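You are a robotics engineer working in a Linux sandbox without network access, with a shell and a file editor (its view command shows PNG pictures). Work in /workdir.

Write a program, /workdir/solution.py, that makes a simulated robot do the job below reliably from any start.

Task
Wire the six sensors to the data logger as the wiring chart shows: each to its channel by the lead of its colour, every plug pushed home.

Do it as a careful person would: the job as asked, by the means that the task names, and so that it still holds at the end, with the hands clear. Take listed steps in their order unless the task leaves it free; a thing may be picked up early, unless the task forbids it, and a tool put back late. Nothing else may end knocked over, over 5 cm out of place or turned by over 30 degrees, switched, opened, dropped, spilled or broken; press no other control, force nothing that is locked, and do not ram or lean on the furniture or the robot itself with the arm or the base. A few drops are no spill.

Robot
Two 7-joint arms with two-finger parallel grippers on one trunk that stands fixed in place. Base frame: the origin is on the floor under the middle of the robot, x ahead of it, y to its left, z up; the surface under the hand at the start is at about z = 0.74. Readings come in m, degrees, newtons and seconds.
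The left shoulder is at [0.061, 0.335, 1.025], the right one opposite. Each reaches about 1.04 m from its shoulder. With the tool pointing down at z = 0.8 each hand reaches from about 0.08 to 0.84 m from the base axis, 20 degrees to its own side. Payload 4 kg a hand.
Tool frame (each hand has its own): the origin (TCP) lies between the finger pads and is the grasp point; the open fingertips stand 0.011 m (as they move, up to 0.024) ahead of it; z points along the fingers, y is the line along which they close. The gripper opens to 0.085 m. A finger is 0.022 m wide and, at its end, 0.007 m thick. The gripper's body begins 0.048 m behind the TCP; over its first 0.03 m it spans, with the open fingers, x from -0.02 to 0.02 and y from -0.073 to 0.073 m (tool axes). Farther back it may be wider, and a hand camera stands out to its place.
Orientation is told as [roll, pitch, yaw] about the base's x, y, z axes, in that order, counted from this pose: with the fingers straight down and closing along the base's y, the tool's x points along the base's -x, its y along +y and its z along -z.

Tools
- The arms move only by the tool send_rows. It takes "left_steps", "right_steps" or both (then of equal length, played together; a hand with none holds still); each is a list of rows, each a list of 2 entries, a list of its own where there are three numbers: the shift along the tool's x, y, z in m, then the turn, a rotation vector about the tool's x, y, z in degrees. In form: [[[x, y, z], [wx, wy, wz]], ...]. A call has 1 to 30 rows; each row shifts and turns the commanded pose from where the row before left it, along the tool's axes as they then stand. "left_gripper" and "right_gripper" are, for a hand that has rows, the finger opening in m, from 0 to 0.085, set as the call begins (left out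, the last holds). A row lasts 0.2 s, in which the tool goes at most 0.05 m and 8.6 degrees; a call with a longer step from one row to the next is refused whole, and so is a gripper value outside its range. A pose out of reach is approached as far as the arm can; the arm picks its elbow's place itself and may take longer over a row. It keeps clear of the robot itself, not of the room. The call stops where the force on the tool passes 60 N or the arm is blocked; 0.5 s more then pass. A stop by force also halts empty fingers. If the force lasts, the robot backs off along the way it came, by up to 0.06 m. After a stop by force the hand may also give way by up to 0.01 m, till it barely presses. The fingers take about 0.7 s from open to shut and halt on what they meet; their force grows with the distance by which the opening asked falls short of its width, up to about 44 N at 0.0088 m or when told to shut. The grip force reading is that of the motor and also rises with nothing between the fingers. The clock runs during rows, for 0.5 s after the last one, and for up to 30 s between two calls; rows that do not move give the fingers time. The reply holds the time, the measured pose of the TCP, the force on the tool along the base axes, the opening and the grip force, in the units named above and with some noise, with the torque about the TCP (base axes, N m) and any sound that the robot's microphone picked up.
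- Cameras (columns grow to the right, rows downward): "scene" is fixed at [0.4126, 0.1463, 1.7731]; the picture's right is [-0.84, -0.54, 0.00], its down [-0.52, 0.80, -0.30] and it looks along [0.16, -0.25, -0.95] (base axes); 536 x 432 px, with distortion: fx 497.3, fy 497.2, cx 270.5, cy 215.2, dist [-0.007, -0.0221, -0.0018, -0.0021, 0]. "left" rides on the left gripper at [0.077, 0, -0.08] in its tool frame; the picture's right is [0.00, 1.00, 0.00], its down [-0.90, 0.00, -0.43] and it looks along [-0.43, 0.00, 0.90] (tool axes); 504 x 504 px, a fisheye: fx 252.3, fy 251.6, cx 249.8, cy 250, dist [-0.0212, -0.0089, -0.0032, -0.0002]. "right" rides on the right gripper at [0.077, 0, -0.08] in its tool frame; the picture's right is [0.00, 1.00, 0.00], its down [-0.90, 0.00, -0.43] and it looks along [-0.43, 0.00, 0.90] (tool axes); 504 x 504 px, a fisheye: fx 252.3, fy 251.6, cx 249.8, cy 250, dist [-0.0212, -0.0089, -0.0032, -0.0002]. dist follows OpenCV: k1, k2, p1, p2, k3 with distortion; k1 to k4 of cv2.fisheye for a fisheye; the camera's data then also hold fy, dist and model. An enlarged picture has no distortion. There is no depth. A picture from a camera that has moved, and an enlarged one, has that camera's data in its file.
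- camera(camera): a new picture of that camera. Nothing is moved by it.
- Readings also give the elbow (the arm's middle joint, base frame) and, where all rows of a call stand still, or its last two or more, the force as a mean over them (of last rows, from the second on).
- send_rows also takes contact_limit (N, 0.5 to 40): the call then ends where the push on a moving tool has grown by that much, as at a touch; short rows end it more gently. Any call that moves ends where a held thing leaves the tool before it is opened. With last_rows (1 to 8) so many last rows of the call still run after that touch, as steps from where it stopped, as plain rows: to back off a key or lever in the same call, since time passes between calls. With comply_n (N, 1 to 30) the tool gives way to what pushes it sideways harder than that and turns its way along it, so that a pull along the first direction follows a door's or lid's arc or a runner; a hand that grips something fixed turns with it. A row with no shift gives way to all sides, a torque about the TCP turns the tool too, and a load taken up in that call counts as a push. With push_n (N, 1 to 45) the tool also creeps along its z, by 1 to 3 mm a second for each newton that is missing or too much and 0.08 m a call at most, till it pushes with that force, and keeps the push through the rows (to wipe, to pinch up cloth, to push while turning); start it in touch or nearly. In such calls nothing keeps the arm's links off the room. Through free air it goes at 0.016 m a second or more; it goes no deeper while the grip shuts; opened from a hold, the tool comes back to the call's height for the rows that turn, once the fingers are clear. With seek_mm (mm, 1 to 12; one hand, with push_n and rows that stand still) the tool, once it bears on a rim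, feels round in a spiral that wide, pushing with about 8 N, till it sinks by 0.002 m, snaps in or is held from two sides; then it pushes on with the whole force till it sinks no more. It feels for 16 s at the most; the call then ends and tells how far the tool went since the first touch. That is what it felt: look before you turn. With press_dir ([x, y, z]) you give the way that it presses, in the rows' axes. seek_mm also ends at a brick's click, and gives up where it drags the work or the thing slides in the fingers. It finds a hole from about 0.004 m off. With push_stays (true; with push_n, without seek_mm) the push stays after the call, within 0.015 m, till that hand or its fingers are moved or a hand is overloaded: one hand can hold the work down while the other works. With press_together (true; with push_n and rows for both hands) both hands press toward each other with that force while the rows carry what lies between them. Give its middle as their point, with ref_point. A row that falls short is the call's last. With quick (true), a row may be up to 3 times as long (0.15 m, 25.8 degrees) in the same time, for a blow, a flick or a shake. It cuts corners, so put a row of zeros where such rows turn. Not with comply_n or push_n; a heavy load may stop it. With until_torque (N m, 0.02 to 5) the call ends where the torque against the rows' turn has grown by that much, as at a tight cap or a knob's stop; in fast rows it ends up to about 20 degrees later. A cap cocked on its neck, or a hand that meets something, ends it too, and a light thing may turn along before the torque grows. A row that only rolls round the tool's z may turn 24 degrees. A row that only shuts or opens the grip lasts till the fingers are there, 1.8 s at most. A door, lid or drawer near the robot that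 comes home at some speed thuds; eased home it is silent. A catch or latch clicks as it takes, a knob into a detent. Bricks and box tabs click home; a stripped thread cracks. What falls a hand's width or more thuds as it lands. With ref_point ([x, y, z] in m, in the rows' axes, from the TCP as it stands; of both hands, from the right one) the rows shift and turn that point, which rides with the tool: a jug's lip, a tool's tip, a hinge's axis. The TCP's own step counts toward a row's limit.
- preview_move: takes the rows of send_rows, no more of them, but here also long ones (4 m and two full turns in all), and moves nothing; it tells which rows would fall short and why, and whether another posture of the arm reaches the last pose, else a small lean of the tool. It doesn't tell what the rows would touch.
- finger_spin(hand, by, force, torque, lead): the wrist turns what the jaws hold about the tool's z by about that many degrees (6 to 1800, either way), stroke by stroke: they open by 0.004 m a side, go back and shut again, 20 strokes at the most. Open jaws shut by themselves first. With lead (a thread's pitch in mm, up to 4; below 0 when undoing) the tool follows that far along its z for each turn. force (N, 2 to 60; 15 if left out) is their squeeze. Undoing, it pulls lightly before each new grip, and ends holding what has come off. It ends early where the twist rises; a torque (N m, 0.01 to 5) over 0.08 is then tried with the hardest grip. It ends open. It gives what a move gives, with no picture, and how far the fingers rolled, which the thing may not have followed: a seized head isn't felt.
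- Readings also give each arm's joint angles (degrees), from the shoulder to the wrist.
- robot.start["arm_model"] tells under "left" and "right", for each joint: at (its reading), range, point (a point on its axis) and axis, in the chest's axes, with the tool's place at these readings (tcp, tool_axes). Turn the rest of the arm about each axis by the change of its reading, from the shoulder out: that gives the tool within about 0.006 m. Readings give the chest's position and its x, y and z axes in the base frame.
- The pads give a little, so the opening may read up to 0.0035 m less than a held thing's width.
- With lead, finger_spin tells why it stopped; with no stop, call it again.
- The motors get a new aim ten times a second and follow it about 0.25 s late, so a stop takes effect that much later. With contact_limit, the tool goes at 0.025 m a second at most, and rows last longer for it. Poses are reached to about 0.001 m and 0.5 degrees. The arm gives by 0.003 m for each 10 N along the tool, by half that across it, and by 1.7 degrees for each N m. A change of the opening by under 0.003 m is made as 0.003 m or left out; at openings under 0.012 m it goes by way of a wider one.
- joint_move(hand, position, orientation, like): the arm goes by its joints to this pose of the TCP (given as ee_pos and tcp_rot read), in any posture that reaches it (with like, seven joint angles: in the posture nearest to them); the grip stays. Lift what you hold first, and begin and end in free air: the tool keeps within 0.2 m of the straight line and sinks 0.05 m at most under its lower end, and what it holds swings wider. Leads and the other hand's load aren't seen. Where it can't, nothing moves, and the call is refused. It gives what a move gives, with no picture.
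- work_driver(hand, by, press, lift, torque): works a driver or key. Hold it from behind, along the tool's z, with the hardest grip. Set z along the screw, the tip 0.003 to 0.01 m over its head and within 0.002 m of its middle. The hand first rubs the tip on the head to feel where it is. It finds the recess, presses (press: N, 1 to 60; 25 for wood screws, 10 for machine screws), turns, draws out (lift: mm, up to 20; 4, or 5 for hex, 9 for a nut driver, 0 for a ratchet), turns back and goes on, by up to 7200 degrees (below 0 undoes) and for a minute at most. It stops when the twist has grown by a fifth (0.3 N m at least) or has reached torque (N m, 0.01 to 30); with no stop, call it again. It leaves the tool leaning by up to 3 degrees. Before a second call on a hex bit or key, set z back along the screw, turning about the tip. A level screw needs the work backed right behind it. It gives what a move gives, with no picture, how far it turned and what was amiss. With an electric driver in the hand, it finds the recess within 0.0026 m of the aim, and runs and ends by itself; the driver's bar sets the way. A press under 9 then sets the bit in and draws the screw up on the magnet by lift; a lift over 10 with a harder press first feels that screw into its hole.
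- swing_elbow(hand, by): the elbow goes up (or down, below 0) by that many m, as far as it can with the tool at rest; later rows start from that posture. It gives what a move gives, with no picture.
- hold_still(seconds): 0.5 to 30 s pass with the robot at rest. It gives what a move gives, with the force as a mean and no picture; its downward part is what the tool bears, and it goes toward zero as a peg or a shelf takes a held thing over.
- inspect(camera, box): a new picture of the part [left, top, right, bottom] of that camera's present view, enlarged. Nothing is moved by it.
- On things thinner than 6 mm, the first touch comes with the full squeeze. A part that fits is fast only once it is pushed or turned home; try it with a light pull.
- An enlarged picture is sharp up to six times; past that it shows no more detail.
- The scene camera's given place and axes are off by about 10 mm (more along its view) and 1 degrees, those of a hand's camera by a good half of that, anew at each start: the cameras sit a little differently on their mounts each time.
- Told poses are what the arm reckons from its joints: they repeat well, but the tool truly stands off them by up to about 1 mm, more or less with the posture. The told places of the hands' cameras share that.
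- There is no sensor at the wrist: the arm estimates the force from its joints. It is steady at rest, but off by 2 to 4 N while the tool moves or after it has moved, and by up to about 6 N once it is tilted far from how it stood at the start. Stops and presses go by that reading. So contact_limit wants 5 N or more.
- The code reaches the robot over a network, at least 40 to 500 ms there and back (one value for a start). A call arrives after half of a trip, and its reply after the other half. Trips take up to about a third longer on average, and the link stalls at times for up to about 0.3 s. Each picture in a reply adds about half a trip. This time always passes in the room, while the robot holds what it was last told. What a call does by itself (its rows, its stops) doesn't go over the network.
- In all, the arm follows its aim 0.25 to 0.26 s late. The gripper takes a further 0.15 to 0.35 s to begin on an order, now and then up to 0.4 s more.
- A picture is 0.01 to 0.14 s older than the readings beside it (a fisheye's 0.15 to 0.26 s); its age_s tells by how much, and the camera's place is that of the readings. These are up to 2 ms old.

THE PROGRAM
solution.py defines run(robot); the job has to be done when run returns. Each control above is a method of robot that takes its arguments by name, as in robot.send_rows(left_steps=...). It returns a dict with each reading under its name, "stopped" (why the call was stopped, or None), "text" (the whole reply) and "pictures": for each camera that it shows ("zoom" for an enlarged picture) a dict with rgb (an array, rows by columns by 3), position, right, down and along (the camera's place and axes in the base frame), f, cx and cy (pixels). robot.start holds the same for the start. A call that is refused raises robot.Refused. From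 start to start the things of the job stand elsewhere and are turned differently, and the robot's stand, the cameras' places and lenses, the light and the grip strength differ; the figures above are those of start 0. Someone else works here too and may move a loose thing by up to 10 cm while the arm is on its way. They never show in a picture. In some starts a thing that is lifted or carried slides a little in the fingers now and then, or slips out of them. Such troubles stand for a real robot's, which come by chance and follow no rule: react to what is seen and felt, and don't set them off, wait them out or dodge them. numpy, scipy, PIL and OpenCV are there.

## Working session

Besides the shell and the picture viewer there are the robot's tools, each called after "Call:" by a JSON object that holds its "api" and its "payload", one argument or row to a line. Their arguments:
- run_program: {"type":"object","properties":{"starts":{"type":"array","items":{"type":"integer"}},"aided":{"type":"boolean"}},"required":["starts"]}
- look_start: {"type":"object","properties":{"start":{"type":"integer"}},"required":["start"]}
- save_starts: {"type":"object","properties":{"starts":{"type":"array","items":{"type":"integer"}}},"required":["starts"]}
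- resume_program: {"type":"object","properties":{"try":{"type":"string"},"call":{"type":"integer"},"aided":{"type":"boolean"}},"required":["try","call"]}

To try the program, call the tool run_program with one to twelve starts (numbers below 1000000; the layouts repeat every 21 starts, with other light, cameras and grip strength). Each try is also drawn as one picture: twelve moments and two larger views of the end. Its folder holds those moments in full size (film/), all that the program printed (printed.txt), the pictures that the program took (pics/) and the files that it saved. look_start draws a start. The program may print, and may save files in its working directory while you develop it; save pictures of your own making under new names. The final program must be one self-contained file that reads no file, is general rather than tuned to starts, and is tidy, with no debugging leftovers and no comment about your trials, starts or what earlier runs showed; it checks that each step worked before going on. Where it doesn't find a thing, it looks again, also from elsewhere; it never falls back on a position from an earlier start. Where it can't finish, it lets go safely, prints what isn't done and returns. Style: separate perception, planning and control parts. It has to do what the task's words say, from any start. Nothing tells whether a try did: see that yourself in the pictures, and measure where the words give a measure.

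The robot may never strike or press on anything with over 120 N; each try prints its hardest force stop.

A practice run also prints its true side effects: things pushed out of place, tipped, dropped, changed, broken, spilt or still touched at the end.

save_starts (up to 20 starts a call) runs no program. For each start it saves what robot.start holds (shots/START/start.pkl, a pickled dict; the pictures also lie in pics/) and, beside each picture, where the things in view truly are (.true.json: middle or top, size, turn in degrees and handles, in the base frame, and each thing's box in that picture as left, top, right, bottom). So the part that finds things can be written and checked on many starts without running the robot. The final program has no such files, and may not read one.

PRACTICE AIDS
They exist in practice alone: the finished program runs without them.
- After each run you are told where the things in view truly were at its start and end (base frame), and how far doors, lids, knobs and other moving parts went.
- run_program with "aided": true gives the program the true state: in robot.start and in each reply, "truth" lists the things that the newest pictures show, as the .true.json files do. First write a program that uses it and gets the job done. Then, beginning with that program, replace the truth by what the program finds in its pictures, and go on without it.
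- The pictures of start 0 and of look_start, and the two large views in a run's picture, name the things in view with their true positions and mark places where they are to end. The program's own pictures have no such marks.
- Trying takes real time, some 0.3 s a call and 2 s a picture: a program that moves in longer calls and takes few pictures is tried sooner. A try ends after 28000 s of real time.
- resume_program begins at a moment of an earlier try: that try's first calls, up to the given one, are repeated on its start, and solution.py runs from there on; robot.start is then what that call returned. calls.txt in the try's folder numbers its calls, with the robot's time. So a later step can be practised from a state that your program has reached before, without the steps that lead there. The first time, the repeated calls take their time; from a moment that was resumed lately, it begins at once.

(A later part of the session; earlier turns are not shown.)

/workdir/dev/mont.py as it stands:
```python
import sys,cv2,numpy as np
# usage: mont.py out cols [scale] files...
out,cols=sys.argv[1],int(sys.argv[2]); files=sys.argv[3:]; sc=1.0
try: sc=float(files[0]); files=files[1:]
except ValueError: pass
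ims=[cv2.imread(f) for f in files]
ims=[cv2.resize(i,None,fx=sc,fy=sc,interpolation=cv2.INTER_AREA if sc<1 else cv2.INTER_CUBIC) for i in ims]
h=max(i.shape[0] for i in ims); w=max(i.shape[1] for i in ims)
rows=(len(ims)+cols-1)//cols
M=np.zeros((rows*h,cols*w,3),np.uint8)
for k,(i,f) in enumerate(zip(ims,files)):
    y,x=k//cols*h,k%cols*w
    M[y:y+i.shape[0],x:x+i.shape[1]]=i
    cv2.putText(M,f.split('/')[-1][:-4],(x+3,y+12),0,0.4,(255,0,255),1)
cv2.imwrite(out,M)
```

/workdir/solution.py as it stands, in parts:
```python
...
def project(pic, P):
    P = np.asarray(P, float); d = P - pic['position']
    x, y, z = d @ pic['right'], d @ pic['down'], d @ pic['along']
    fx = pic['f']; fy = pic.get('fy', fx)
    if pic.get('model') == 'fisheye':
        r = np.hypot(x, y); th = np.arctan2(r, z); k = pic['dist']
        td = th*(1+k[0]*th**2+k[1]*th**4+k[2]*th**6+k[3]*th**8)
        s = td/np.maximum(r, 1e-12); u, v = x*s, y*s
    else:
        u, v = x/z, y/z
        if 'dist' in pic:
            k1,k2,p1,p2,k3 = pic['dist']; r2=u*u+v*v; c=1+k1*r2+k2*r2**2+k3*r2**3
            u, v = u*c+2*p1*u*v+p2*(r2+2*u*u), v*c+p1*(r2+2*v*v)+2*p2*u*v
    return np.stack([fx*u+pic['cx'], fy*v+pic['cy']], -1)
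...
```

View /workdir/tmp/a.png

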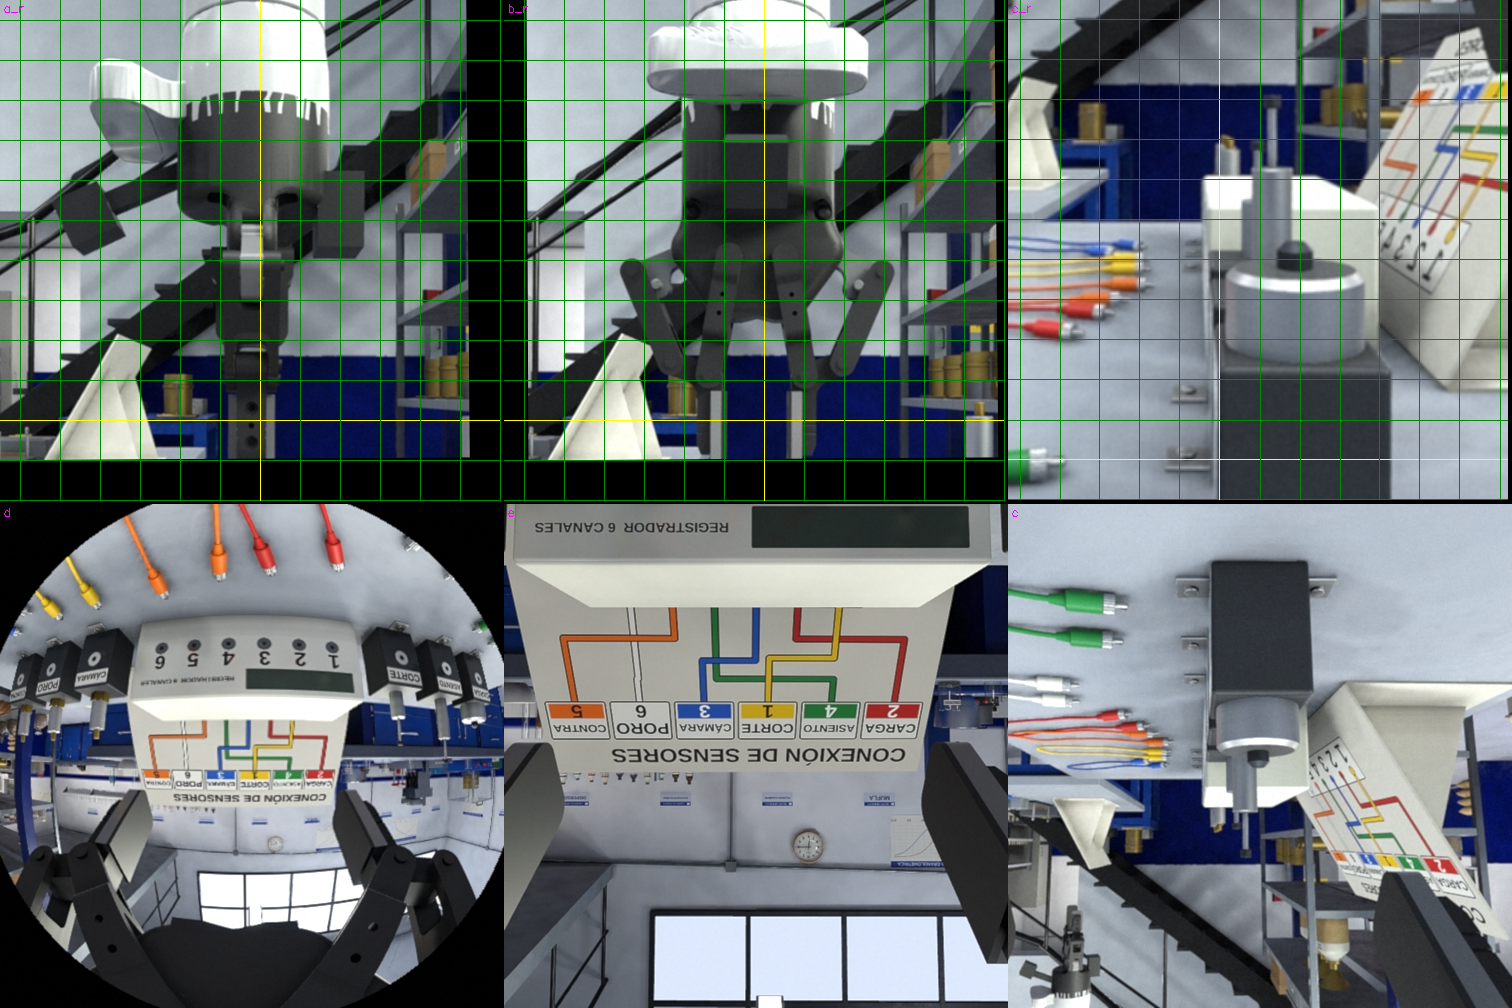

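```bash
cd /workdir
mkdir -p parts; cat > parts/00_head.py <<'EOF'
"""Wire six sensors to a data logger, as the wiring chart behind it shows.

The program surveys the sockets (which also calibrates the hand cameras), reads
the chart, and then repeats: map the table, choose a move, take a plug, measure
how it sits in the fingers and push it home. It ends by checking every socket.

Parts: geometry, perception, planning, control, and the job that ties them together.
Lengths are in metres and angles in degrees, in the base frame unless said otherwise.
"""
import itertools
from dataclasses import dataclass, field, replace

import cv2
import numpy as np
from scipy import ndimage
from scipy.optimize import least_squares, linear_sum_assignment, minimize
from scipy.spatial import cKDTree
from scipy.spatial.transform import Rotation

HANDS = ("left", "right")
SIDE = {"left": 1.0, "right": -1.0}
OTHER = {"left": "right", "right": "left"}
COLOURS = ("red", "orange", "yellow", "green", "blue", "white")

# The bench and its sockets.
TABLE_Z = 0.74
SOCKET_HEIGHT = 0.045
RING_RADIUS = {"channel": 0.0082, "sensor": 0.0103}
HOLE_RADIUS = 0.0033

# A plug, along its axis from the middle of its coloured body.
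PLUG_RADIUS = 0.007
PLUG_TIP = 0.030
PLUG_COLLAR = 0.021
PLUG_BODY = 0.013
PLUG_TAIL = -0.024
CABLE_RADIUS = 0.002
CABLE_LENGTH = 0.43

# The hand, in its tool frame.
FINGERTIP = 0.024
FINGER_HALF_WIDTH = 0.011
FINGER_THICKNESS = 0.007
CAMERA_MOUNT = np.array([0.077, 0.0, -0.08])
CAMERA_AXES = np.array([[0.0, 1.0, 0.0], [-0.902, 0.0, -0.4317], [-0.4317, 0.0, 0.902]]).T


# =============================================================================
# Geometry
# =============================================================================

TOOL_DOWN = np.diag([-1.0, 1.0, -1.0])
UP = np.array([0.0, 0.0, 1.0])


def unit(v):
    v = np.asarray(v, float)
    return v / np.linalg.norm(v, axis=-1, keepdims=True)


def wrap(angle):
    return (angle + 180.0) % 360.0 - 180.0


def direction(heading):
    """The level unit vector of a heading."""
    a = np.radians(heading)
    return np.array([np.cos(a), np.sin(a), 0.0])


def heading_of(v):
    return float(np.degrees(np.arctan2(v[1], v[0])))


@dataclass
class Pose:
    """A tool pose. From pointing down it is pitched, rolled about the forward axis, then yawed."""
    position: np.ndarray
    yaw: float = 0.0
    pitch: float = 0.0
    roll: float = 0.0

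    def __post_init__(self):
        self.position = np.array(self.position, float)

    @property
    def axes(self):
        return Rotation.from_euler("ZXY", [self.yaw, self.roll, self.pitch], degrees=True).as_matrix() @ TOOL_DOWN

    @classmethod
    def from_axes(cls, position, axes, near_yaw=0.0):
        yaw, roll, pitch = Rotation.from_matrix(axes @ TOOL_DOWN).as_euler("ZXY", degrees=True)
        return cls(position, near_yaw + wrap(yaw - near_yaw), pitch, roll)

    @classmethod
    def placing(cls, tool_point, at, yaw=0.0, pitch=0.0, roll=0.0):
        """The pose that puts a point of the tool at a place."""
        pose = cls(at, yaw, pitch, roll)
        return pose.shifted(-pose.axes @ tool_point)

    def shifted(self, by):
        return replace(self, position=self.position + by)

    def at_height(self, z):
        return self.shifted(UP * (z - self.position[2]))

    def to_base(self, points):
        return np.asarray(points) @ self.axes.T + self.position

    def to_tool(self, points):
        return (np.asarray(points) - self.position) @ self.axes

    def angle_to(self, other):
        return float(np.linalg.norm([other.yaw - self.yaw, other.pitch - self.pitch, other.roll - self.roll]))

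    def towards(self, other, part):
        return Pose(self.position + part * (other.position - self.position),
                    self.yaw + part * (other.yaw - self.yaw),
                    self.pitch + part * (other.pitch - self.pitch),
                    self.roll + part * (other.roll - self.roll))


class View:
    """A picture with its camera, corrected by the mount's error (a shift and a turn in camera axes)."""

    def __init__(self, picture, mount_error=np.zeros(6)):
        self.picture = picture
        self.rgb = picture["rgb"]
        told = np.stack([picture["right"], picture["down"], picture["along"]], axis=1)
        self.position = picture["position"] + told @ mount_error[:3]
        self.axes = told @ Rotation.from_rotvec(mount_error[3:]).as_matrix()
        self.focal = np.array([picture["f"], picture.get("fy", picture["f"])])
        self.centre = np.array([picture["cx"], picture["cy"]])
        self.fisheye = picture["dist"] if picture.get("model") == "fisheye" else None

    def project(self, points):
        local = (np.asarray(points) - self.position) @ self.axes
        if self.fisheye is None:
            return local[..., :2] / np.maximum(local[..., 2:], 1e-6) * self.focal + self.centre
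        off_axis = np.maximum(np.linalg.norm(local[..., :2], axis=-1, keepdims=True), 1e-9)
        angle = np.arctan2(off_axis, local[..., 2:])
        bent = angle * (1 + sum(k * angle ** (2 * i + 2) for i, k in enumerate(self.fisheye)))
        return local[..., :2] / off_axis * bent * self.focal + self.centre

    def rays(self, pixels):
        """Unit rays through the pixels of an enlarged (undistorted) picture."""
        flat = (np.asarray(pixels, float) - self.centre) / self.focal
        return unit(np.concatenate([flat, np.ones_like(flat[..., :1])], axis=-1) @ self.axes.T)

    def on_plane(self, pixels, point, normal):
        rays = self.rays(pixels)
        return self.position + rays * (np.dot(point - self.position, normal) / (rays @ normal))[..., None]

    def covers(self, points, margin=1.0):
        pixels = self.project(points)
        return np.all((pixels >= margin) & (pixels <= np.array(self.rgb.shape[1::-1]) - 1 - margin), axis=-1)

    def sample(self, points, image=None):
        """The picture's values (or those of an image laid over it) at a 2-D array of points."""
        return sample(self.rgb.astype(np.float32) if image is None else image, self.project(points))


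def sample(image, pixels):
    pixels = np.clip(pixels, -1e4, 1e4).astype(np.float32)
    return cv2.remap(image, pixels[..., 0], pixels[..., 1], cv2.INTER_LINEAR, borderMode=cv2.BORDER_REPLICATE)


def grid(origin, row_axis, rows, column_axis, columns):
    """Points origin + row * row_axis + column * column_axis."""
    return origin + rows[:, None, None] * row_axis + columns[None, :, None] * column_axis


def blur(image, sigma):
    return cv2.GaussianBlur(image, (0, 0), sigma)

EOF
cat > parts/50_control.py <<'EOF'

# =============================================================================
# Control
# =============================================================================

STILL_ROW = [[0.0, 0.0, 0.0], [0.0, 0.0, 0.0]]
MAX_ROWS = 30
WIDE_OPEN = 0.085


class Arms:
    """Both arms: moves along waypoints, the grippers, and the hand cameras."""

    def __init__(self, robot):
        self.robot = robot
        self.reading = robot.start
        self.lens = {hand: robot.start["pictures"][hand] for hand in HANDS}
        self.mount_error = {hand: np.zeros(6) for hand in HANDS}
        self.aim = {hand: Pose(np.zeros(3)) for hand in HANDS}
        self.aim = {hand: self.pose(hand) for hand in HANDS}
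        self.heard = []

    def pose(self, hand):
        axes = Rotation.from_euler("xyz", self.reading[hand + "_tcp_rot"], degrees=True).as_matrix() @ TOOL_DOWN
        return Pose.from_axes(self.reading[hand + "_ee_pos"], axes, self.aim[hand].yaw)

    def opening(self, hand):
        return self.reading[hand + "_opening"]

    @staticmethod
    def _steps(start, waypoints, step, turn):
        """The poses, one a row, that lead through the waypoints."""
        poses = [start]
        for goal in waypoints:
            last = poses[-1]
            count = max(np.linalg.norm(goal.position - last.position) / step, last.angle_to(goal) / turn)
            count = max(1, int(np.ceil(count)))
            poses += [last.towards(goal, (i + 1) / count) for i in range(count)]
        return poses

    @staticmethod
    def _rows(poses):
        return [[a.to_tool(b.position).tolist(),
                 Rotation.from_matrix(a.axes.T @ b.axes).as_rotvec(degrees=True).tolist()]
                for a, b in zip(poses, poses[1:])]

    def can_reach(self, hand, waypoints):
        rows = self._rows(self._steps(self.aim[hand], waypoints, 0.5, 60.0))
        try:
            reply = self.robot.preview_move(**{hand + "_steps": rows})
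        except self.robot.Refused:
            return False
        return "fall short" not in reply["text"]

    def move_both(self, paths, step=0.045, turn=8.0, settle=0, grips=None, **options):
        """Move each hand through its waypoints. Returns why that stopped early, or None."""
        tracks = {hand: self._steps(self.aim[hand], path, step, turn) for hand, path in paths.items()}
        length = max(len(track) for track in tracks.values()) + settle
        tracks = {hand: track + track[-1:] * (length - len(track)) for hand, track in tracks.items()}
        options.update({hand + "_gripper": width for hand, width in (grips or {}).items()})
        for first in range(0, length - 1, MAX_ROWS):
            pieces = {hand: track[first:first + MAX_ROWS + 1] for hand, track in tracks.items()}
            self.reading = self.robot.send_rows(
                **{hand + "_steps": self._rows(piece) for hand, piece in pieces.items()}, **options)
            stopped = self.reading["stopped"]
            if self.reading.get("heard"):
                self.heard.append(str(self.reading["heard"]))
            for hand, piece in pieces.items():
                self.aim[hand] = piece[-1]
                if stopped:
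                    self.aim[hand] = self.pose(hand)
            if stopped:
                return stopped
        return None

    def move(self, hand, *waypoints, grip=None, **options):
        return self.move_both({hand: waypoints}, grips=None if grip is None else {hand: grip}, **options)

    def set_grip(self, hand, width):
        return self.move(hand, self.aim[hand], grip=width, settle=2)

    def look(self, hand, points):
        """An enlarged picture by a hand's camera that takes in the points."""
        pose = self.pose(hand)
        right, down, along = (pose.axes @ CAMERA_AXES).T
        lens = dict(self.lens[hand], position=pose.to_base(CAMERA_MOUNT), right=right, down=down, along=along)
        pixels = View(lens, self.mount_error[hand]).project(points).reshape(-1, 2)
        limit = np.array(lens["rgb"].shape[1::-1])
        low, high = np.clip(pixels.min(axis=0), 0, limit), np.clip(pixels.max(axis=0), 0, limit)
        size = np.maximum(high - low, 40)
        low = np.clip((low + high - size) / 2, 0, limit - size)
        box = [int(v) for v in np.round([*low, *(low + size)])]
        return View(self.robot.inspect(camera=hand, box=box)["pictures"]["zoom"], self.mount_error[hand])

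EOF
cat > dev/build.py <<'EOF'
import sys,glob
# usage: build.py [extra files appended]; with 'only:00,50' restricts parts
args=sys.argv[1:]; only=None
if args and args[0].startswith('only:'): only=args.pop(0)[5:].split(',')
fs=[f for f in sorted(glob.glob('/workdir/parts/*.py')) if only is None or f.split('/')[-1][:2] in only]
src=''.join(open(f).read() for f in fs)
open('/workdir/dev/sol.py','w').write(src)
for a in args: src+='\n'+open(a).read()
open('/workdir/solution.py','w').write(src.rstrip('\n')+'\n')
compile(src,'solution.py','exec')
EOF
cat > dev/t_survey.py <<'EOF'
def run(robot):
    a=Arms(robot)
    st=a.move_both({'left':[Pose([0.47,0.14,1.0],0,-30)],'right':[Pose([0.47,-0.28,1.0],0,-30)]},settle=2,grips={'left':0.085,'right':0.085})
    print(st,a.reading['text'])
    for h,y in (('left',0.14),('right',-0.28)):
        v=a.look(h,[[x,y+d,0.785] for x in (0.55,0.78) for d in (-0.3,0.3)])
        print(v.rgb.shape,v.focal,v.centre)
    st=a.move_both({'left':[Pose([0.52,0.14,1.08],0,0)],'right':[Pose([0.52,-0.28,1.08],0,0)]},settle=2)
    for h,y in (('left',0.14),('right',-0.28)):
        v=a.look(h,[[x,y+d,0.745] for x in (0.3,0.7) for d in (-0.27,0.27)])
        print(v.rgb.shape,v.focal,v.centre)
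    a.move_both({'left':[Pose([0.45,0.35,1.08],0,0)],'right':[Pose([0.6,-0.1,1.1],0,-35)]},settle=2)
    v=a.look('right',[[x,-0.1+d,z] for x,z in ((0.75,0.8),(0.95,1.03)) for d in (-0.25,0.25)])
EOF
python3 dev/build.py only:00,50 dev/t_survey.py
```

```text
(no output)
```

Call:
{"api": "run_program", "payload": {
  "starts": [1,7,8,10,12,14,15,16]
}}

```text
start 1: the program ran to its end; ended at 7 s after 8 calls; force stops 0; side effects: none; picture: runs/011_start1/film.png
truly, at the start (base frame, m): red lead middle [0.371, -0.01, 0.743]; red plug middle [0.49, 0.041, 0.747], turned -80.0 degrees; red plug middle [0.5, -0.018, 0.747], turned -80.0 degrees; green lead middle [0.295, 0.124, 0.742]; green plug middle [0.418, 0.166, 0.747], turned -79.0 degrees; green plug middle [0.423, 0.108, 0.747], turned -87.0 degrees; yellow lead middle [0.339, -0.24, 0.743]; yellow plug middle [0.466, -0.212, 0.747], turned -91.0 degrees; yellow plug middle [0.465, -0.272, 0.747], turned -91.0 degrees; blue lead middle [0.318, -0.437, 0.743]; blue plug middle [0.428, -0.369, 0.747], turned -71.0 degrees; blue plug middle [0.448, -0.425, 0.747], turned -71.0 degrees; white lead middle [0.399, 0.145, 0.743]; white plug middle [0.522, 0.176, 0.747], turned -91.0 degrees; white plug middle [0.53, 0.115, 0.747], turned -91.0 degrees; orange lead middle [0.428, -0.098, 0.743]
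truly, at the end (base frame, m): red lead middle [0.371, -0.01, 0.743]; red plug middle [0.49, 0.041, 0.747], turned -80.0 degrees; red plug middle [0.5, -0.018, 0.747], turned -80.0 degrees; green lead middle [0.295, 0.124, 0.742]; green plug middle [0.418, 0.166, 0.747], turned -79.0 degrees; green plug middle [0.423, 0.108, 0.747], turned -87.0 degrees; yellow lead middle [0.339, -0.24, 0.743]; yellow plug middle [0.466, -0.212, 0.747], turned -91.0 degrees; yellow plug middle [0.465, -0.272, 0.747], turned -91.0 degrees; blue lead middle [0.318, -0.437, 0.743]; blue plug middle [0.428, -0.369, 0.747], turned -71.0 degrees; blue plug middle [0.448, -0.425, 0.747], turned -71.0 degrees; white lead middle [0.399, 0.145, 0.743]; white plug middle [0.522, 0.176, 0.747], turned -91.0 degrees; white plug middle [0.53, 0.115, 0.747], turned -91.0 degrees; orange lead middle [0.428, -0.098, 0.743]
None time_s: 2.1
left_ee_pos: [0.4696, 0.14, 1.0]
left_tcp_rot: [0.1, -29.8, -0.2]
left_force: [-2.4, -0.2, 0.4]
left_mean force: [-1.83, -0.29, 0.62]
left_wrist_torque: [-0.11, -0.34, 0.04]
left_opening: 0.0851
left_grip_force: 0.1
left_joint angles: [11.6, 9.4, -28.2, 115.0, 37.8, 38.5, 115.3]
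left_elbow: [0.126, 0.323, 1.4401]
right_ee_pos: [0.4702, -0.2797, 0.9997]
right_tcp_rot: [0.1, -30.3, -0.1]
right_force: [2.1, 1.5, 0.4]
right_mean force: [2.15, 1.46, 0.67]
right_wrist_torque: [-0.2, 0.26, -0.09]
right_opening: 0.0851
right_grip_force: 0.1
right_joint angles: [-56.3, 4.3, -69.3, 123.1, 22.3, 27.2, 150.7]
right_elbow: [0.0657, -0.3571, 1.445]
left joints allow a turn about the tool's z of: [90.0, -300.0]
right joints allow a turn about the tool's z of: [330.0, -70.0]
chest position: [-0.0, -0.0, 1.0248]
chest axes: [[1.0, 0.0, 0.0], [0.0, 1.0, 0.0], [0.0, 0.0, 1.0]]
(504, 504, 3) [247.3 247.3] [251.4 282.3]
(504, 504, 3) [245.7 245.7] [252.4 284.1]
(504, 504, 3) [291.5 291.5] [253.8 378.7]
(504, 504, 3) [290.5 290.5] [251.4 380.1]

start 7: the program ran to its end; ended at 7 s after 8 calls; force stops 0; side effects: none; picture: runs/011_start7/film.png
truly, at the start (base frame, m): red lead middle [0.384, -0.162, 0.744]; red plug middle [0.466, -0.077, 0.747], turned -65.0 degrees; red plug middle [0.515, -0.113, 0.747], turned -61.0 degrees; green lead middle [0.306, 0.117, 0.742]; green plug middle [0.435, 0.131, 0.747], turned -97.0 degrees; green plug middle [0.428, 0.071, 0.747], turned -97.0 degrees; yellow lead middle [0.306, -0.209, 0.742]; yellow plug middle [0.432, -0.21, 0.747], turned -99.0 degrees; yellow plug middle [0.428, -0.258, 0.747], turned -100.0 degrees; blue lead middle [0.368, -0.427, 0.743]; blue plug middle [0.498, -0.437, 0.747], turned -108.0 degrees; blue plug middle [0.479, -0.495, 0.747], turned -108.0 degrees; white lead middle [0.411, -0.01, 0.743]; white plug middle [0.521, 0.059, 0.747], turned -71.0 degrees; white plug middle [0.54, 0.002, 0.747], turned -71.0 degrees; orange lead middle [0.407, -0.202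, 0.745]
truly, at the end (base frame, m): red lead middle [0.384, -0.162, 0.744]; red plug middle [0.466, -0.077, 0.747], turned -65.0 degrees; red plug middle [0.515, -0.113, 0.747], turned -61.0 degrees; green lead middle [0.306, 0.117, 0.742]; green plug middle [0.435, 0.131, 0.747], turned -97.0 degrees; green plug middle [0.428, 0.071, 0.747], turned -97.0 degrees; yellow lead middle [0.306, -0.209, 0.742]; yellow plug middle [0.432, -0.21, 0.747], turned -99.0 degrees; yellow plug middle [0.428, -0.258, 0.747], turned -100.0 degrees; blue lead middle [0.368, -0.427, 0.743]; blue plug middle [0.498, -0.437, 0.747], turned -108.0 degrees; blue plug middle [0.479, -0.495, 0.747], turned -108.0 degrees; white lead middle [0.411, -0.01, 0.743]; white plug middle [0.521, 0.059, 0.747], turned -71.0 degrees; white plug middle [0.54, 0.002, 0.747], turned -71.0 degrees; orange lead middle [0.407, -0.202, 0.745]
None time_s: 1.9
left_ee_pos: [0.4699, 0.1398, 1.0004]
left_tcp_rot: [0.2, -30.2, -0.3]
left_force: [2.0, -0.5, 0.0]
left_mean force: [2.34, -0.87, -0.3]
left_wrist_torque: [0.23, 0.24, 0.11]
left_opening: 0.0853
left_grip_force: 0.2
left_joint angles: [7.0, 10.1, -33.9, 115.0, 40.4, 39.2, 112.8]
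left_elbow: [0.1298, 0.328, 1.4402]
right_ee_pos: [0.4703, -0.2797, 1.0001]
right_tcp_rot: [-0.1, -29.8, 0.2]
right_force: [1.9, -0.2, 2.0]
right_mean force: [2.05, -0.31, 1.73]
right_wrist_torque: [-0.2, 0.46, -0.04]
right_opening: 0.0853
right_grip_force: 0.1
right_joint angles: [-60.7, 30.5, -98.8, 122.5, 63.8, 52.2, 110.1]
right_elbow: [0.151, -0.5181, 1.39]
left joints allow a turn about the tool's z of: [90.0, -300.0]
right joints allow a turn about the tool's z of: [330.0, -80.0]
chest position: [0.0, -0.0001, 1.0248]
chest axes: [[1.0, 0.0, 0.0], [0.0, 1.0, 0.0], [0.0, 0.0, 1.0]]
(504, 504, 3) [245.7 245.7] [252.4 284.1]
(504, 504, 3) [246. 246.] [252.4 282.8]
(504, 504, 3) [290.5 290.5] [251.4 379.4]
(504, 504, 3) [290.5 290.5] [253.8 380.4]

start 8: the program ran to its end; ended at 8 s after 8 calls; force stops 0; side effects: none; picture: runs/011_start8/film.png
truly, at the start (base frame, m): red lead middle [0.441, 0.054, 0.743]; red plug middle [0.561, 0.105, 0.747], turned -80.0 degrees; red plug middle [0.571, 0.046, 0.747], turned -80.0 degrees; green lead middle [0.432, 0.348, 0.743]; green plug middle [0.553, 0.394, 0.747], turned -82.0 degrees; green plug middle [0.561, 0.335, 0.747], turned -82.0 degrees; yellow lead middle [0.407, -0.204, 0.743]; yellow plug middle [0.526, -0.153, 0.747], turned -80.0 degrees; yellow plug middle [0.536, -0.213, 0.747], turned -80.0 degrees; blue lead middle [0.379, -0.288, 0.743]; blue plug middle [0.508, -0.269, 0.747], turned -95.0 degrees; blue plug middle [0.503, -0.329, 0.747], turned -95.0 degrees; white lead middle [0.402, 0.209, 0.743]; white plug middle [0.532, 0.212, 0.747], turned -102.0 degrees; white plug middle [0.52, 0.154, 0.747], turned -102.0 degrees; orange lead middle [0.457, -0.057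, 0.743]
truly, at the end (base frame, m): red lead middle [0.441, 0.054, 0.743]; red plug middle [0.561, 0.105, 0.747], turned -80.0 degrees; red plug middle [0.571, 0.046, 0.747], turned -80.0 degrees; green lead middle [0.432, 0.348, 0.743]; green plug middle [0.553, 0.394, 0.747], turned -82.0 degrees; green plug middle [0.561, 0.335, 0.747], turned -82.0 degrees; yellow lead middle [0.407, -0.204, 0.743]; yellow plug middle [0.526, -0.153, 0.747], turned -80.0 degrees; yellow plug middle [0.536, -0.213, 0.747], turned -80.0 degrees; blue lead middle [0.379, -0.288, 0.743]; blue plug middle [0.508, -0.269, 0.747], turned -95.0 degrees; blue plug middle [0.503, -0.329, 0.747], turned -95.0 degrees; white lead middle [0.402, 0.209, 0.743]; white plug middle [0.532, 0.212, 0.747], turned -102.0 degrees; white plug middle [0.52, 0.154, 0.747], turned -102.0 degrees; orange lead middle [0.457, -0.057, 0.743]
None time_s: 2.1
left_ee_pos: [0.4702, 0.1399, 1.0003]
left_tcp_rot: [0.1, -29.9, -0.2]
left_force: [-0.5, -0.7, -0.4]
left_mean force: [-0.45, -0.84, -0.51]
left_wrist_torque: [0.06, -0.03, 0.09]
left_opening: 0.0852
left_grip_force: 0.1
left_joint angles: [-18.2, 19.7, -68.9, 114.2, 55.8, 49.9, 99.5]
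left_elbow: [0.1859, 0.3818, 1.4231]
right_ee_pos: [0.4696, -0.28, 1.0002]
right_tcp_rot: [0.0, -30.2, 0.0]
right_force: [-1.2, 1.2, 0.1]
right_mean force: [-0.9, 0.9, -0.35]
right_wrist_torque: [-0.31, -0.16, -0.04]
right_opening: 0.0852
right_grip_force: 0.0
right_joint angles: [-7.1, 0.5, -18.1, 124.0, 12.7, 26.4, 159.2]
right_elbow: [0.0609, -0.3359, 1.4461]
left joints allow a turn about the tool's z of: [90.0, -290.0]
right joints allow a turn about the tool's z of: [330.0, -10.0]
chest position: [0.0, 0.0002, 1.0248]
chest axes: [[1.0, 0.0, 0.0], [0.0, 1.0, 0.0], [0.0, 0.0, 1.0]]
(504, 504, 3) [246. 246.] [252.4 282.8]
(504, 504, 3) [246. 246.] [252.4 283.4]
(504, 504, 3) [291.9 291.9] [255.  379.6]
(504, 504, 3) [290.5 290.5] [251.4 379.4]

start 10: the program ran to its end; ended at 7 s after 8 calls; force stops 0; side effects: none; picture: runs/011_start10/film.png
truly, at the start (base frame, m): red lead middle [0.449, -0.013, 0.745]; red plug middle [0.561, 0.02, 0.747], turned 114.0 degrees; red plug middle [0.578, -0.033, 0.747], turned 79.0 degrees; green lead middle [0.464, 0.226, 0.743]; green plug middle [0.579, 0.286, 0.747], turned -76.0 degrees; green plug middle [0.594, 0.228, 0.747], turned -76.0 degrees; yellow lead middle [0.457, -0.285, 0.743]; yellow plug middle [0.568, -0.218, 0.747], turned -72.0 degrees; yellow plug middle [0.587, -0.275, 0.747], turned -72.0 degrees; blue lead middle [0.434, -0.437, 0.743]; blue plug middle [0.533, -0.353, 0.747], turned -63.0 degrees; blue plug middle [0.561, -0.406, 0.747], turned -63.0 degrees; white lead middle [0.484, 0.073, 0.743]; white plug middle [0.604, 0.125, 0.747], turned -80.0 degrees; white plug middle [0.614, 0.065, 0.747], turned -80.0 degrees; orange lead middle [0.457, -0.121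, 0.743]
truly, at the end (base frame, m): red lead middle [0.449, -0.013, 0.745]; red plug middle [0.561, 0.02, 0.747], turned 114.0 degrees; red plug middle [0.578, -0.033, 0.747], turned 79.0 degrees; green lead middle [0.464, 0.226, 0.743]; green plug middle [0.579, 0.286, 0.747], turned -76.0 degrees; green plug middle [0.594, 0.228, 0.747], turned -76.0 degrees; yellow lead middle [0.457, -0.285, 0.743]; yellow plug middle [0.568, -0.218, 0.747], turned -72.0 degrees; yellow plug middle [0.587, -0.275, 0.747], turned -72.0 degrees; blue lead middle [0.434, -0.437, 0.743]; blue plug middle [0.533, -0.353, 0.747], turned -63.0 degrees; blue plug middle [0.561, -0.406, 0.747], turned -63.0 degrees; white lead middle [0.484, 0.073, 0.743]; white plug middle [0.604, 0.125, 0.747], turned -80.0 degrees; white plug middle [0.614, 0.065, 0.747], turned -80.0 degrees; orange lead middle [0.457, -0.121, 0.743]
None time_s: 2.2
left_ee_pos: [0.4703, 0.1396, 1.0003]
left_tcp_rot: [0.2, -29.9, -0.2]
left_force: [0.0, -0.8, -1.6]
left_mean force: [0.48, -1.18, -1.91]
left_wrist_torque: [-0.16, 0.0, 0.14]
left_opening: 0.0853
left_grip_force: 0.1
left_joint angles: [17.7, 8.9, -21.3, 115.0, 36.2, 37.9, 116.7]
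left_elbow: [0.122, 0.316, 1.4411]
right_ee_pos: [0.4697, -0.2803, 0.9998]
right_tcp_rot: [0.0, -30.0, 0.0]
right_force: [1.8, 0.9, -0.2]
right_mean force: [2.24, 0.65, -0.78]
right_wrist_torque: [-0.12, 0.23, 0.01]
right_opening: 0.0853
right_grip_force: 0.1
right_joint angles: [-61.5, 6.5, -76.3, 122.8, 27.4, 28.8, 145.9]
right_elbow: [0.071, -0.371, 1.4439]
left joints allow a turn about the tool's z of: [60.0, -300.0]
right joints allow a turn about the tool's z of: [330.0, -70.0]
chest position: [0.0001, 0.0001, 1.0248]
chest axes: [[1.0, 0.0, 0.0], [0.0, 1.0, 0.0], [0.0, 0.0, 1.0]]
(504, 504, 3) [246. 246.] [252.4 282.8]
(504, 504, 3) [246.2 246.2] [252.4 282.8]
(504, 504, 3) [291.6 291.6] [248.9 379. ]
(504, 504, 3) [290.5 290.5] [251.4 379.4]

start 12: the program ran to its end; ended at 7 s after 8 calls; force stops 0; side effects: none; picture: runs/011_start12/film.png
truly, at the start (base frame, m): red lead middle [0.396, -0.057, 0.744]; red plug middle [0.498, 0.012, 0.747], turned -70.0 degrees; red plug middle [0.53, -0.035, 0.747], turned -71.0 degrees; green lead middle [0.387, 0.268, 0.743]; green plug middle [0.517, 0.252, 0.747], turned -110.0 degrees; green plug middle [0.496, 0.196, 0.747], turned -110.0 degrees; yellow lead middle [0.414, -0.22, 0.743]; yellow plug middle [0.541, -0.248, 0.747], turned -116.0 degrees; yellow plug middle [0.515, -0.302, 0.747], turned -116.0 degrees; blue lead middle [0.315, -0.437, 0.743]; blue plug middle [0.415, -0.355, 0.747], turned -64.0 degrees; blue plug middle [0.441, -0.408, 0.747], turned -64.0 degrees; white lead middle [0.402, 0.123, 0.743]; white plug middle [0.529, 0.151, 0.747], turned -91.0 degrees; white plug middle [0.528, 0.091, 0.747], turned -91.0 degrees; orange lead middle [0.374,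 -0.107, 0.744]
truly, at the end (base frame, m): red lead middle [0.396, -0.057, 0.744]; red plug middle [0.498, 0.012, 0.747], turned -70.0 degrees; red plug middle [0.53, -0.035, 0.747], turned -71.0 degrees; green lead middle [0.387, 0.268, 0.743]; green plug middle [0.517, 0.252, 0.747], turned -110.0 degrees; green plug middle [0.496, 0.196, 0.747], turned -110.0 degrees; yellow lead middle [0.414, -0.22, 0.743]; yellow plug middle [0.541, -0.248, 0.747], turned -116.0 degrees; yellow plug middle [0.515, -0.302, 0.747], turned -116.0 degrees; blue lead middle [0.315, -0.437, 0.743]; blue plug middle [0.415, -0.355, 0.747], turned -64.0 degrees; blue plug middle [0.441, -0.408, 0.747], turned -64.0 degrees; white lead middle [0.402, 0.123, 0.743]; white plug middle [0.529, 0.151, 0.747], turned -91.0 degrees; white plug middle [0.528, 0.091, 0.747], turned -91.0 degrees; orange lead middle [0.374, -0.107, 0.744]
None time_s: 2.1
left_ee_pos: [0.4702, 0.1402, 0.9998]
left_tcp_rot: [-0.1, -30.0, 0.1]
left_force: [-0.9, 1.8, -0.6]
left_mean force: [-0.29, 1.72, -0.27]
left_wrist_torque: [-0.16, -0.11, -0.24]
left_opening: 0.0851
left_grip_force: 0.1
left_joint angles: [19.0, 8.7, -19.6, 115.4, 35.7, 37.2, 116.9]
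left_elbow: [0.1199, 0.3148, 1.441]
right_ee_pos: [0.4696, -0.2804, 1.0005]
right_tcp_rot: [0.1, -29.8, 0.2]
right_force: [-2.0, -1.1, -0.1]
right_mean force: [-1.36, -0.97, -0.99]
right_wrist_torque: [-0.04, -0.3, 0.12]
right_opening: 0.0851
right_grip_force: 0.2
right_joint angles: [-64.3, 22.0, -93.7, 122.6, 54.9, 42.3, 119.0]
right_elbow: [0.115, -0.4721, 1.417]
left joints allow a turn about the tool's z of: [60.0, -300.0]
right joints allow a turn about the tool's z of: [330.0, -70.0]
chest position: [0.0001, 0.0001, 1.0249]
chest axes: [[1.0, 0.0, 0.0], [0.0, 1.0, 0.0], [0.0, 0.0, 1.0]]
(504, 504, 3) [244.9 244.9] [251.4 283.4]
(504, 504, 3) [247.3 247.3] [253.6 282.3]
(504, 504, 3) [290.5 290.5] [248.9 379.8]
(504, 504, 3) [292.9 292.9] [252.5 378.9]

start 14: the program ran to its end; ended at 7 s after 8 calls; force stops 0; side effects: none; picture: runs/011_start14/film.png
truly, at the start (base frame, m): red lead middle [0.387, -0.067, 0.744]; red plug middle [0.51, -0.026, 0.747], turned -82.0 degrees; red plug middle [0.515, -0.084, 0.747], turned -85.0 degrees; green lead middle [0.286, 0.119, 0.741]; green plug middle [0.406, 0.17, 0.747], turned -81.0 degrees; green plug middle [0.416, 0.111, 0.747], turned -81.0 degrees; yellow lead middle [0.352, -0.313, 0.743]; yellow plug middle [0.479, -0.286, 0.747], turned -91.0 degrees; yellow plug middle [0.477, -0.347, 0.747], turned -91.0 degrees; blue lead middle [0.421, -0.45, 0.743]; blue plug middle [0.55, -0.462, 0.747], turned -109.0 degrees; blue plug middle [0.53, -0.519, 0.747], turned -109.0 degrees; white lead middle [0.417, 0.091, 0.743]; white plug middle [0.542, 0.137, 0.747], turned -110.0 degrees; white plug middle [0.522, 0.081, 0.747], turned -110.0 degrees; orange lead middle [0.433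, -0.096, 0.744]
truly, at the end (base frame, m): red lead middle [0.387, -0.067, 0.744]; red plug middle [0.51, -0.026, 0.747], turned -82.0 degrees; red plug middle [0.515, -0.084, 0.747], turned -85.0 degrees; green lead middle [0.286, 0.119, 0.741]; green plug middle [0.406, 0.17, 0.747], turned -81.0 degrees; green plug middle [0.416, 0.111, 0.747], turned -81.0 degrees; yellow lead middle [0.352, -0.313, 0.743]; yellow plug middle [0.479, -0.286, 0.747], turned -91.0 degrees; yellow plug middle [0.477, -0.347, 0.747], turned -91.0 degrees; blue lead middle [0.421, -0.45, 0.743]; blue plug middle [0.55, -0.462, 0.747], turned -109.0 degrees; blue plug middle [0.53, -0.519, 0.747], turned -109.0 degrees; white lead middle [0.417, 0.091, 0.743]; white plug middle [0.542, 0.137, 0.747], turned -110.0 degrees; white plug middle [0.522, 0.081, 0.747], turned -110.0 degrees; orange lead middle [0.433, -0.096, 0.744]
None time_s: 2.0
left_ee_pos: [0.4701, 0.1406, 0.9997]
left_tcp_rot: [0.0, -30.1, 0.0]
left_force: [2.9, -0.1, -1.5]
left_mean force: [3.38, -0.55, -1.79]
left_wrist_torque: [0.02, 0.3, -0.06]
left_opening: 0.0853
left_grip_force: 0.1
left_joint angles: [9.2, 9.8, -31.2, 115.1, 39.5, 38.7, 113.5]
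left_elbow: [0.128, 0.325, 1.44]
right_ee_pos: [0.4699, -0.2806, 1.0]
right_tcp_rot: [0.2, -29.9, 0.1]
right_force: [-0.3, -2.1, 1.0]
right_mean force: [-0.03, -1.91, 0.38]
right_wrist_torque: [0.23, 0.23, 0.16]
right_opening: 0.0853
right_grip_force: 0.1
right_joint angles: [-60.9, 31.2, -99.4, 122.7, 64.2, 52.6, 109.7]
right_elbow: [0.1518, -0.522, 1.388]
left joints allow a turn about the tool's z of: [90.0, -300.0]
right joints allow a turn about the tool's z of: [330.0, -80.0]
chest position: [-0.0002, 0.0, 1.0249]
chest axes: [[1.0, 0.0, 0.0], [0.0, 1.0, 0.0], [0.0, 0.0, 1.0]]
(504, 504, 3) [246. 246.] [252.4 283.4]
(504, 504, 3) [246.2 246.2] [252.4 282.2]
(504, 504, 3) [291.6 291.6] [251.4 378.5]
(504, 504, 3) [290.5 290.5] [251.4 380.1]

start 15: the program ran to its end; ended at 7 s after 8 calls; force stops 0; side effects: none; picture: runs/011_start15/film.png
truly, at the start (base frame, m): red lead middle [0.473, -0.057, 0.743]; red plug middle [0.603, -0.054, 0.747], turned -102.0 degrees; red plug middle [0.591, -0.113, 0.747], turned -102.0 degrees; green lead middle [0.501, 0.116, 0.744]; green plug middle [0.613, 0.19, 0.747], turned -66.0 degrees; green plug middle [0.624, 0.135, 0.747], turned -65.0 degrees; yellow lead middle [0.441, -0.248, 0.743]; yellow plug middle [0.567, -0.279, 0.747], turned -117.0 degrees; yellow plug middle [0.54, -0.332, 0.747], turned -117.0 degrees; blue lead middle [0.475, -0.405, 0.743]; blue plug middle [0.603, -0.429, 0.747], turned -114.0 degrees; blue plug middle [0.578, -0.484, 0.747], turned -114.0 degrees; white lead middle [0.505, 0.052, 0.744]; white plug middle [0.631, 0.084, 0.747], turned -85.0 degrees; white plug middle [0.633, 0.027, 0.747], turned -90.0 degrees; orange lead middle [0.456, -0.145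, 0.743]
truly, at the end (base frame, m): red lead middle [0.473, -0.057, 0.743]; red plug middle [0.603, -0.054, 0.747], turned -102.0 degrees; red plug middle [0.591, -0.113, 0.747], turned -102.0 degrees; green lead middle [0.501, 0.116, 0.744]; green plug middle [0.613, 0.19, 0.747], turned -66.0 degrees; green plug middle [0.624, 0.135, 0.747], turned -65.0 degrees; yellow lead middle [0.441, -0.248, 0.743]; yellow plug middle [0.567, -0.279, 0.747], turned -117.0 degrees; yellow plug middle [0.54, -0.332, 0.747], turned -117.0 degrees; blue lead middle [0.475, -0.405, 0.743]; blue plug middle [0.603, -0.429, 0.747], turned -114.0 degrees; blue plug middle [0.578, -0.484, 0.747], turned -114.0 degrees; white lead middle [0.505, 0.052, 0.744]; white plug middle [0.631, 0.084, 0.747], turned -85.0 degrees; white plug middle [0.633, 0.027, 0.747], turned -90.0 degrees; orange lead middle [0.456, -0.145, 0.743]
None time_s: 1.8
left_ee_pos: [0.4698, 0.1398, 1.0001]
left_tcp_rot: [-0.1, -29.8, 0.3]
left_force: [-1.0, 0.4, 1.1]
left_mean force: [-0.73, 0.22, 0.88]
left_wrist_torque: [-0.09, 0.11, 0.09]
left_opening: 0.0853
left_grip_force: 0.2
left_joint angles: [10.2, 9.7, -30.0, 114.9, 38.6, 38.9, 114.1]
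left_elbow: [0.128, 0.3239, 1.44]
right_ee_pos: [0.47, -0.2801, 1.0003]
right_tcp_rot: [0.1, -30.1, 0.1]
right_force: [2.3, -0.7, 1.9]
right_mean force: [2.35, -0.4, 1.19]
right_wrist_torque: [0.08, 0.39, -0.01]
right_opening: 0.0853
right_grip_force: 0.0
right_joint angles: [-59.4, 34.3, -101.4, 122.8, 67.0, 56.5, 106.9]
right_elbow: [0.1669, -0.536, 1.3761]
left joints allow a turn about the tool's z of: [90.0, -300.0]
right joints allow a turn about the tool's z of: [330.0, -80.0]
chest position: [0.0, 0.0002, 1.0248]
chest axes: [[1.0, 0.0, 0.0], [0.0, 1.0, 0.0], [0.0, 0.0, 1.0]]
(504, 504, 3) [246. 246.] [252.4 282.8]
(504, 504, 3) [246. 246.] [252.4 283.4]
(504, 504, 3) [291.6 291.6] [251.4 378.5]
(504, 504, 3) [289.4 289.4] [248.9 381.4]

start 16: the program ran to its end; ended at 9 s after 8 calls; force stops 0; side effects: none; picture: runs/011_start16/film.png
truly, at the start (base frame, m): red lead middle [0.523, 0.179, 0.743]; red plug middle [0.64, 0.122, 0.747], turned -130.0 degrees; red plug middle [0.602, 0.076, 0.747], turned -130.0 degrees; green lead middle [0.397, 0.243, 0.742]; green plug middle [0.526, 0.261, 0.747], turned -95.0 degrees; green plug middle [0.521, 0.201, 0.747], turned -95.0 degrees; yellow lead middle [0.53, -0.103, 0.743]; yellow plug middle [0.653, -0.14, 0.747], turned -127.0 degrees; yellow plug middle [0.625, -0.194, 0.747], turned -119.0 degrees; blue lead middle [0.497, -0.266, 0.743]; blue plug middle [0.627, -0.27, 0.747], turned -105.0 degrees; blue plug middle [0.612, -0.328, 0.747], turned -105.0 degrees; white lead middle [0.498, 0.225, 0.745]; white plug middle [0.631, 0.237, 0.747], turned -103.0 degrees; white plug middle [0.617, 0.178, 0.747], turned -103.0 degrees; orange lead middle [0.484, -0.024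, 0.744]
truly, at the end (base frame, m): red lead middle [0.523, 0.179, 0.743]; red plug middle [0.64, 0.122, 0.747], turned -130.0 degrees; red plug middle [0.602, 0.076, 0.747], turned -130.0 degrees; green lead middle [0.397, 0.243, 0.742]; green plug middle [0.526, 0.261, 0.747], turned -95.0 degrees; green plug middle [0.521, 0.201, 0.747], turned -95.0 degrees; yellow lead middle [0.53, -0.103, 0.743]; yellow plug middle [0.653, -0.14, 0.747], turned -127.0 degrees; yellow plug middle [0.625, -0.194, 0.747], turned -119.0 degrees; blue lead middle [0.497, -0.266, 0.743]; blue plug middle [0.627, -0.27, 0.747], turned -105.0 degrees; blue plug middle [0.612, -0.328, 0.747], turned -105.0 degrees; white lead middle [0.498, 0.225, 0.745]; white plug middle [0.631, 0.237, 0.747], turned -103.0 degrees; white plug middle [0.617, 0.178, 0.747], turned -103.0 degrees; orange lead middle [0.484, -0.024, 0.744]
None time_s: 2.2
left_ee_pos: [0.4696, 0.1401, 0.9996]
left_tcp_rot: [0.1, -29.9, 0.1]
left_force: [-1.6, 0.8, 0.3]
left_mean force: [-1.27, 0.36, 0.14]
left_wrist_torque: [-0.18, -0.21, -0.06]
left_opening: 0.0851
left_grip_force: 0.0
left_joint angles: [-3.1, 12.3, -46.5, 114.6, 44.8, 41.9, 108.6]
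left_elbow: [0.1439, 0.3421, 1.437]
right_ee_pos: [0.4704, -0.2801, 1.0002]
right_tcp_rot: [0.2, -29.8, -0.1]
right_force: [0.3, 1.7, -1.2]
right_mean force: [0.57, 0.99, -1.51]
right_wrist_torque: [-0.46, -0.17, -0.12]
right_opening: 0.0851
right_grip_force: 0.1
right_joint angles: [-55.8, 4.5, -68.6, 122.6, 21.3, 28.0, 151.9]
right_elbow: [0.0679, -0.3579, 1.4453]
left joints allow a turn about the tool's z of: [90.0, -300.0]
right joints allow a turn about the tool's z of: [330.0, -70.0]
chest position: [-0.0001, 0.0, 1.0248]
chest axes: [[1.0, 0.0, 0.0], [0.0, 1.0, 0.0], [0.0, 0.0, 1.0]]
(504, 504, 3) [246.2 246.2] [252.4 282.2]
(504, 504, 3) [246. 246.] [252.4 282.8]
(504, 504, 3) [290.5 290.5] [251.4 380.1]
(504, 504, 3) [290.5 290.5] [251.4 378.8]
```

```bash
cd /workdir; ls runs | tail -8; ls runs/011*/pics; python3 dev/mont.py tmp/a.png 5 0.7 runs/01[1-4]*/pics/*zoom.png
```

```text
011_start1
011_start10
011_start12
011_start14
011_start15
011_start16
011_start7
011_start8
runs/011_start1/pics:
000_left.json
000_left.png
000_right.json
000_right.png
000_scene.json
000_scene.png
002_zoom.json
002_zoom.png
003_zoom.json
003_zoom.png
005_zoom.json
005_zoom.png
006_zoom.json
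006_zoom.png
009_zoom.json
009_zoom.png

runs/011_start10/pics:
000_left.json
000_left.png
000_right.json
000_right.png
000_scene.json
000_scene.png
002_zoom.json
002_zoom.png
003_zoom.json
003_zoom.png
005_zoom.json
005_zoom.png
006_zoom.json
006_zoom.png
009_zoom.json
009_zoom.png

runs/011_start12/pics:
000_left.json
000_left.png
000_right.json
000_right.png
000_scene.json
000_scene.png
002_zoom.json
002_zoom.png
003_zoom.json
003_zoom.png
005_zoom.json
005_zoom.png
006_zoom.json
006_zoom.png
009_zoom.json
009_zoom.png

runs/011_start14/pics:
000_left.json
000_left.png
000_right.json
000_right.png
000_scene.json
000_scene.png
002_zoom.json
002_zoom.png
003_zoom.json
003_zoom.png
005_zoom.json
005_zoom.png
006_zoom.json
006_zoom.png
009_zoom.json
009_zoom.png

runs/011_start15/pics:
000_left.json
000_left.png
000_right.json
000_right.png
000_scene.json
000_scene.png
002_zoom.json
002_zoom.png
003_zoom.json
003_zoom.png
005_zoom.json
005_zoom.png
006_zoom.json
006_zoom.png
009_zoom.json
009_zoom.png

runs/011_start16/pics:
000_left.json
000_left.png
000_right.json
000_right.png
000_scene.json
000_scene.png
002_zoom.json
002_zoom.png
003_zoom.json
003_zoom.png
006_zoom.json
006_zoom.png
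007_zoom.json
007_zoom.png
009_zoom.json
009_zoom.png

runs/011_start7/pics:
000_left.json
000_left.png
000_right.json
000_right.png
000_scene.json
000_scene.png
002_zoom.json
002_zoom.png
003_zoom.json
003_zoom.png
005_zoom.json
005_zoom.png
006_zoom.json
006_zoom.png
009_zoom.json
009_zoom.png

runs/011_start8/pics:
000_left.json
000_left.png
000_right.json
000_right.png
000_scene.json
000_scene.png
002_zoom.json
002_zoom.png
003_zoom.json
003_zoom.png
005_zoom.json
005_zoom.png
007_zoom.json
007_zoom.png
009_zoom.json
009_zoom.png
```

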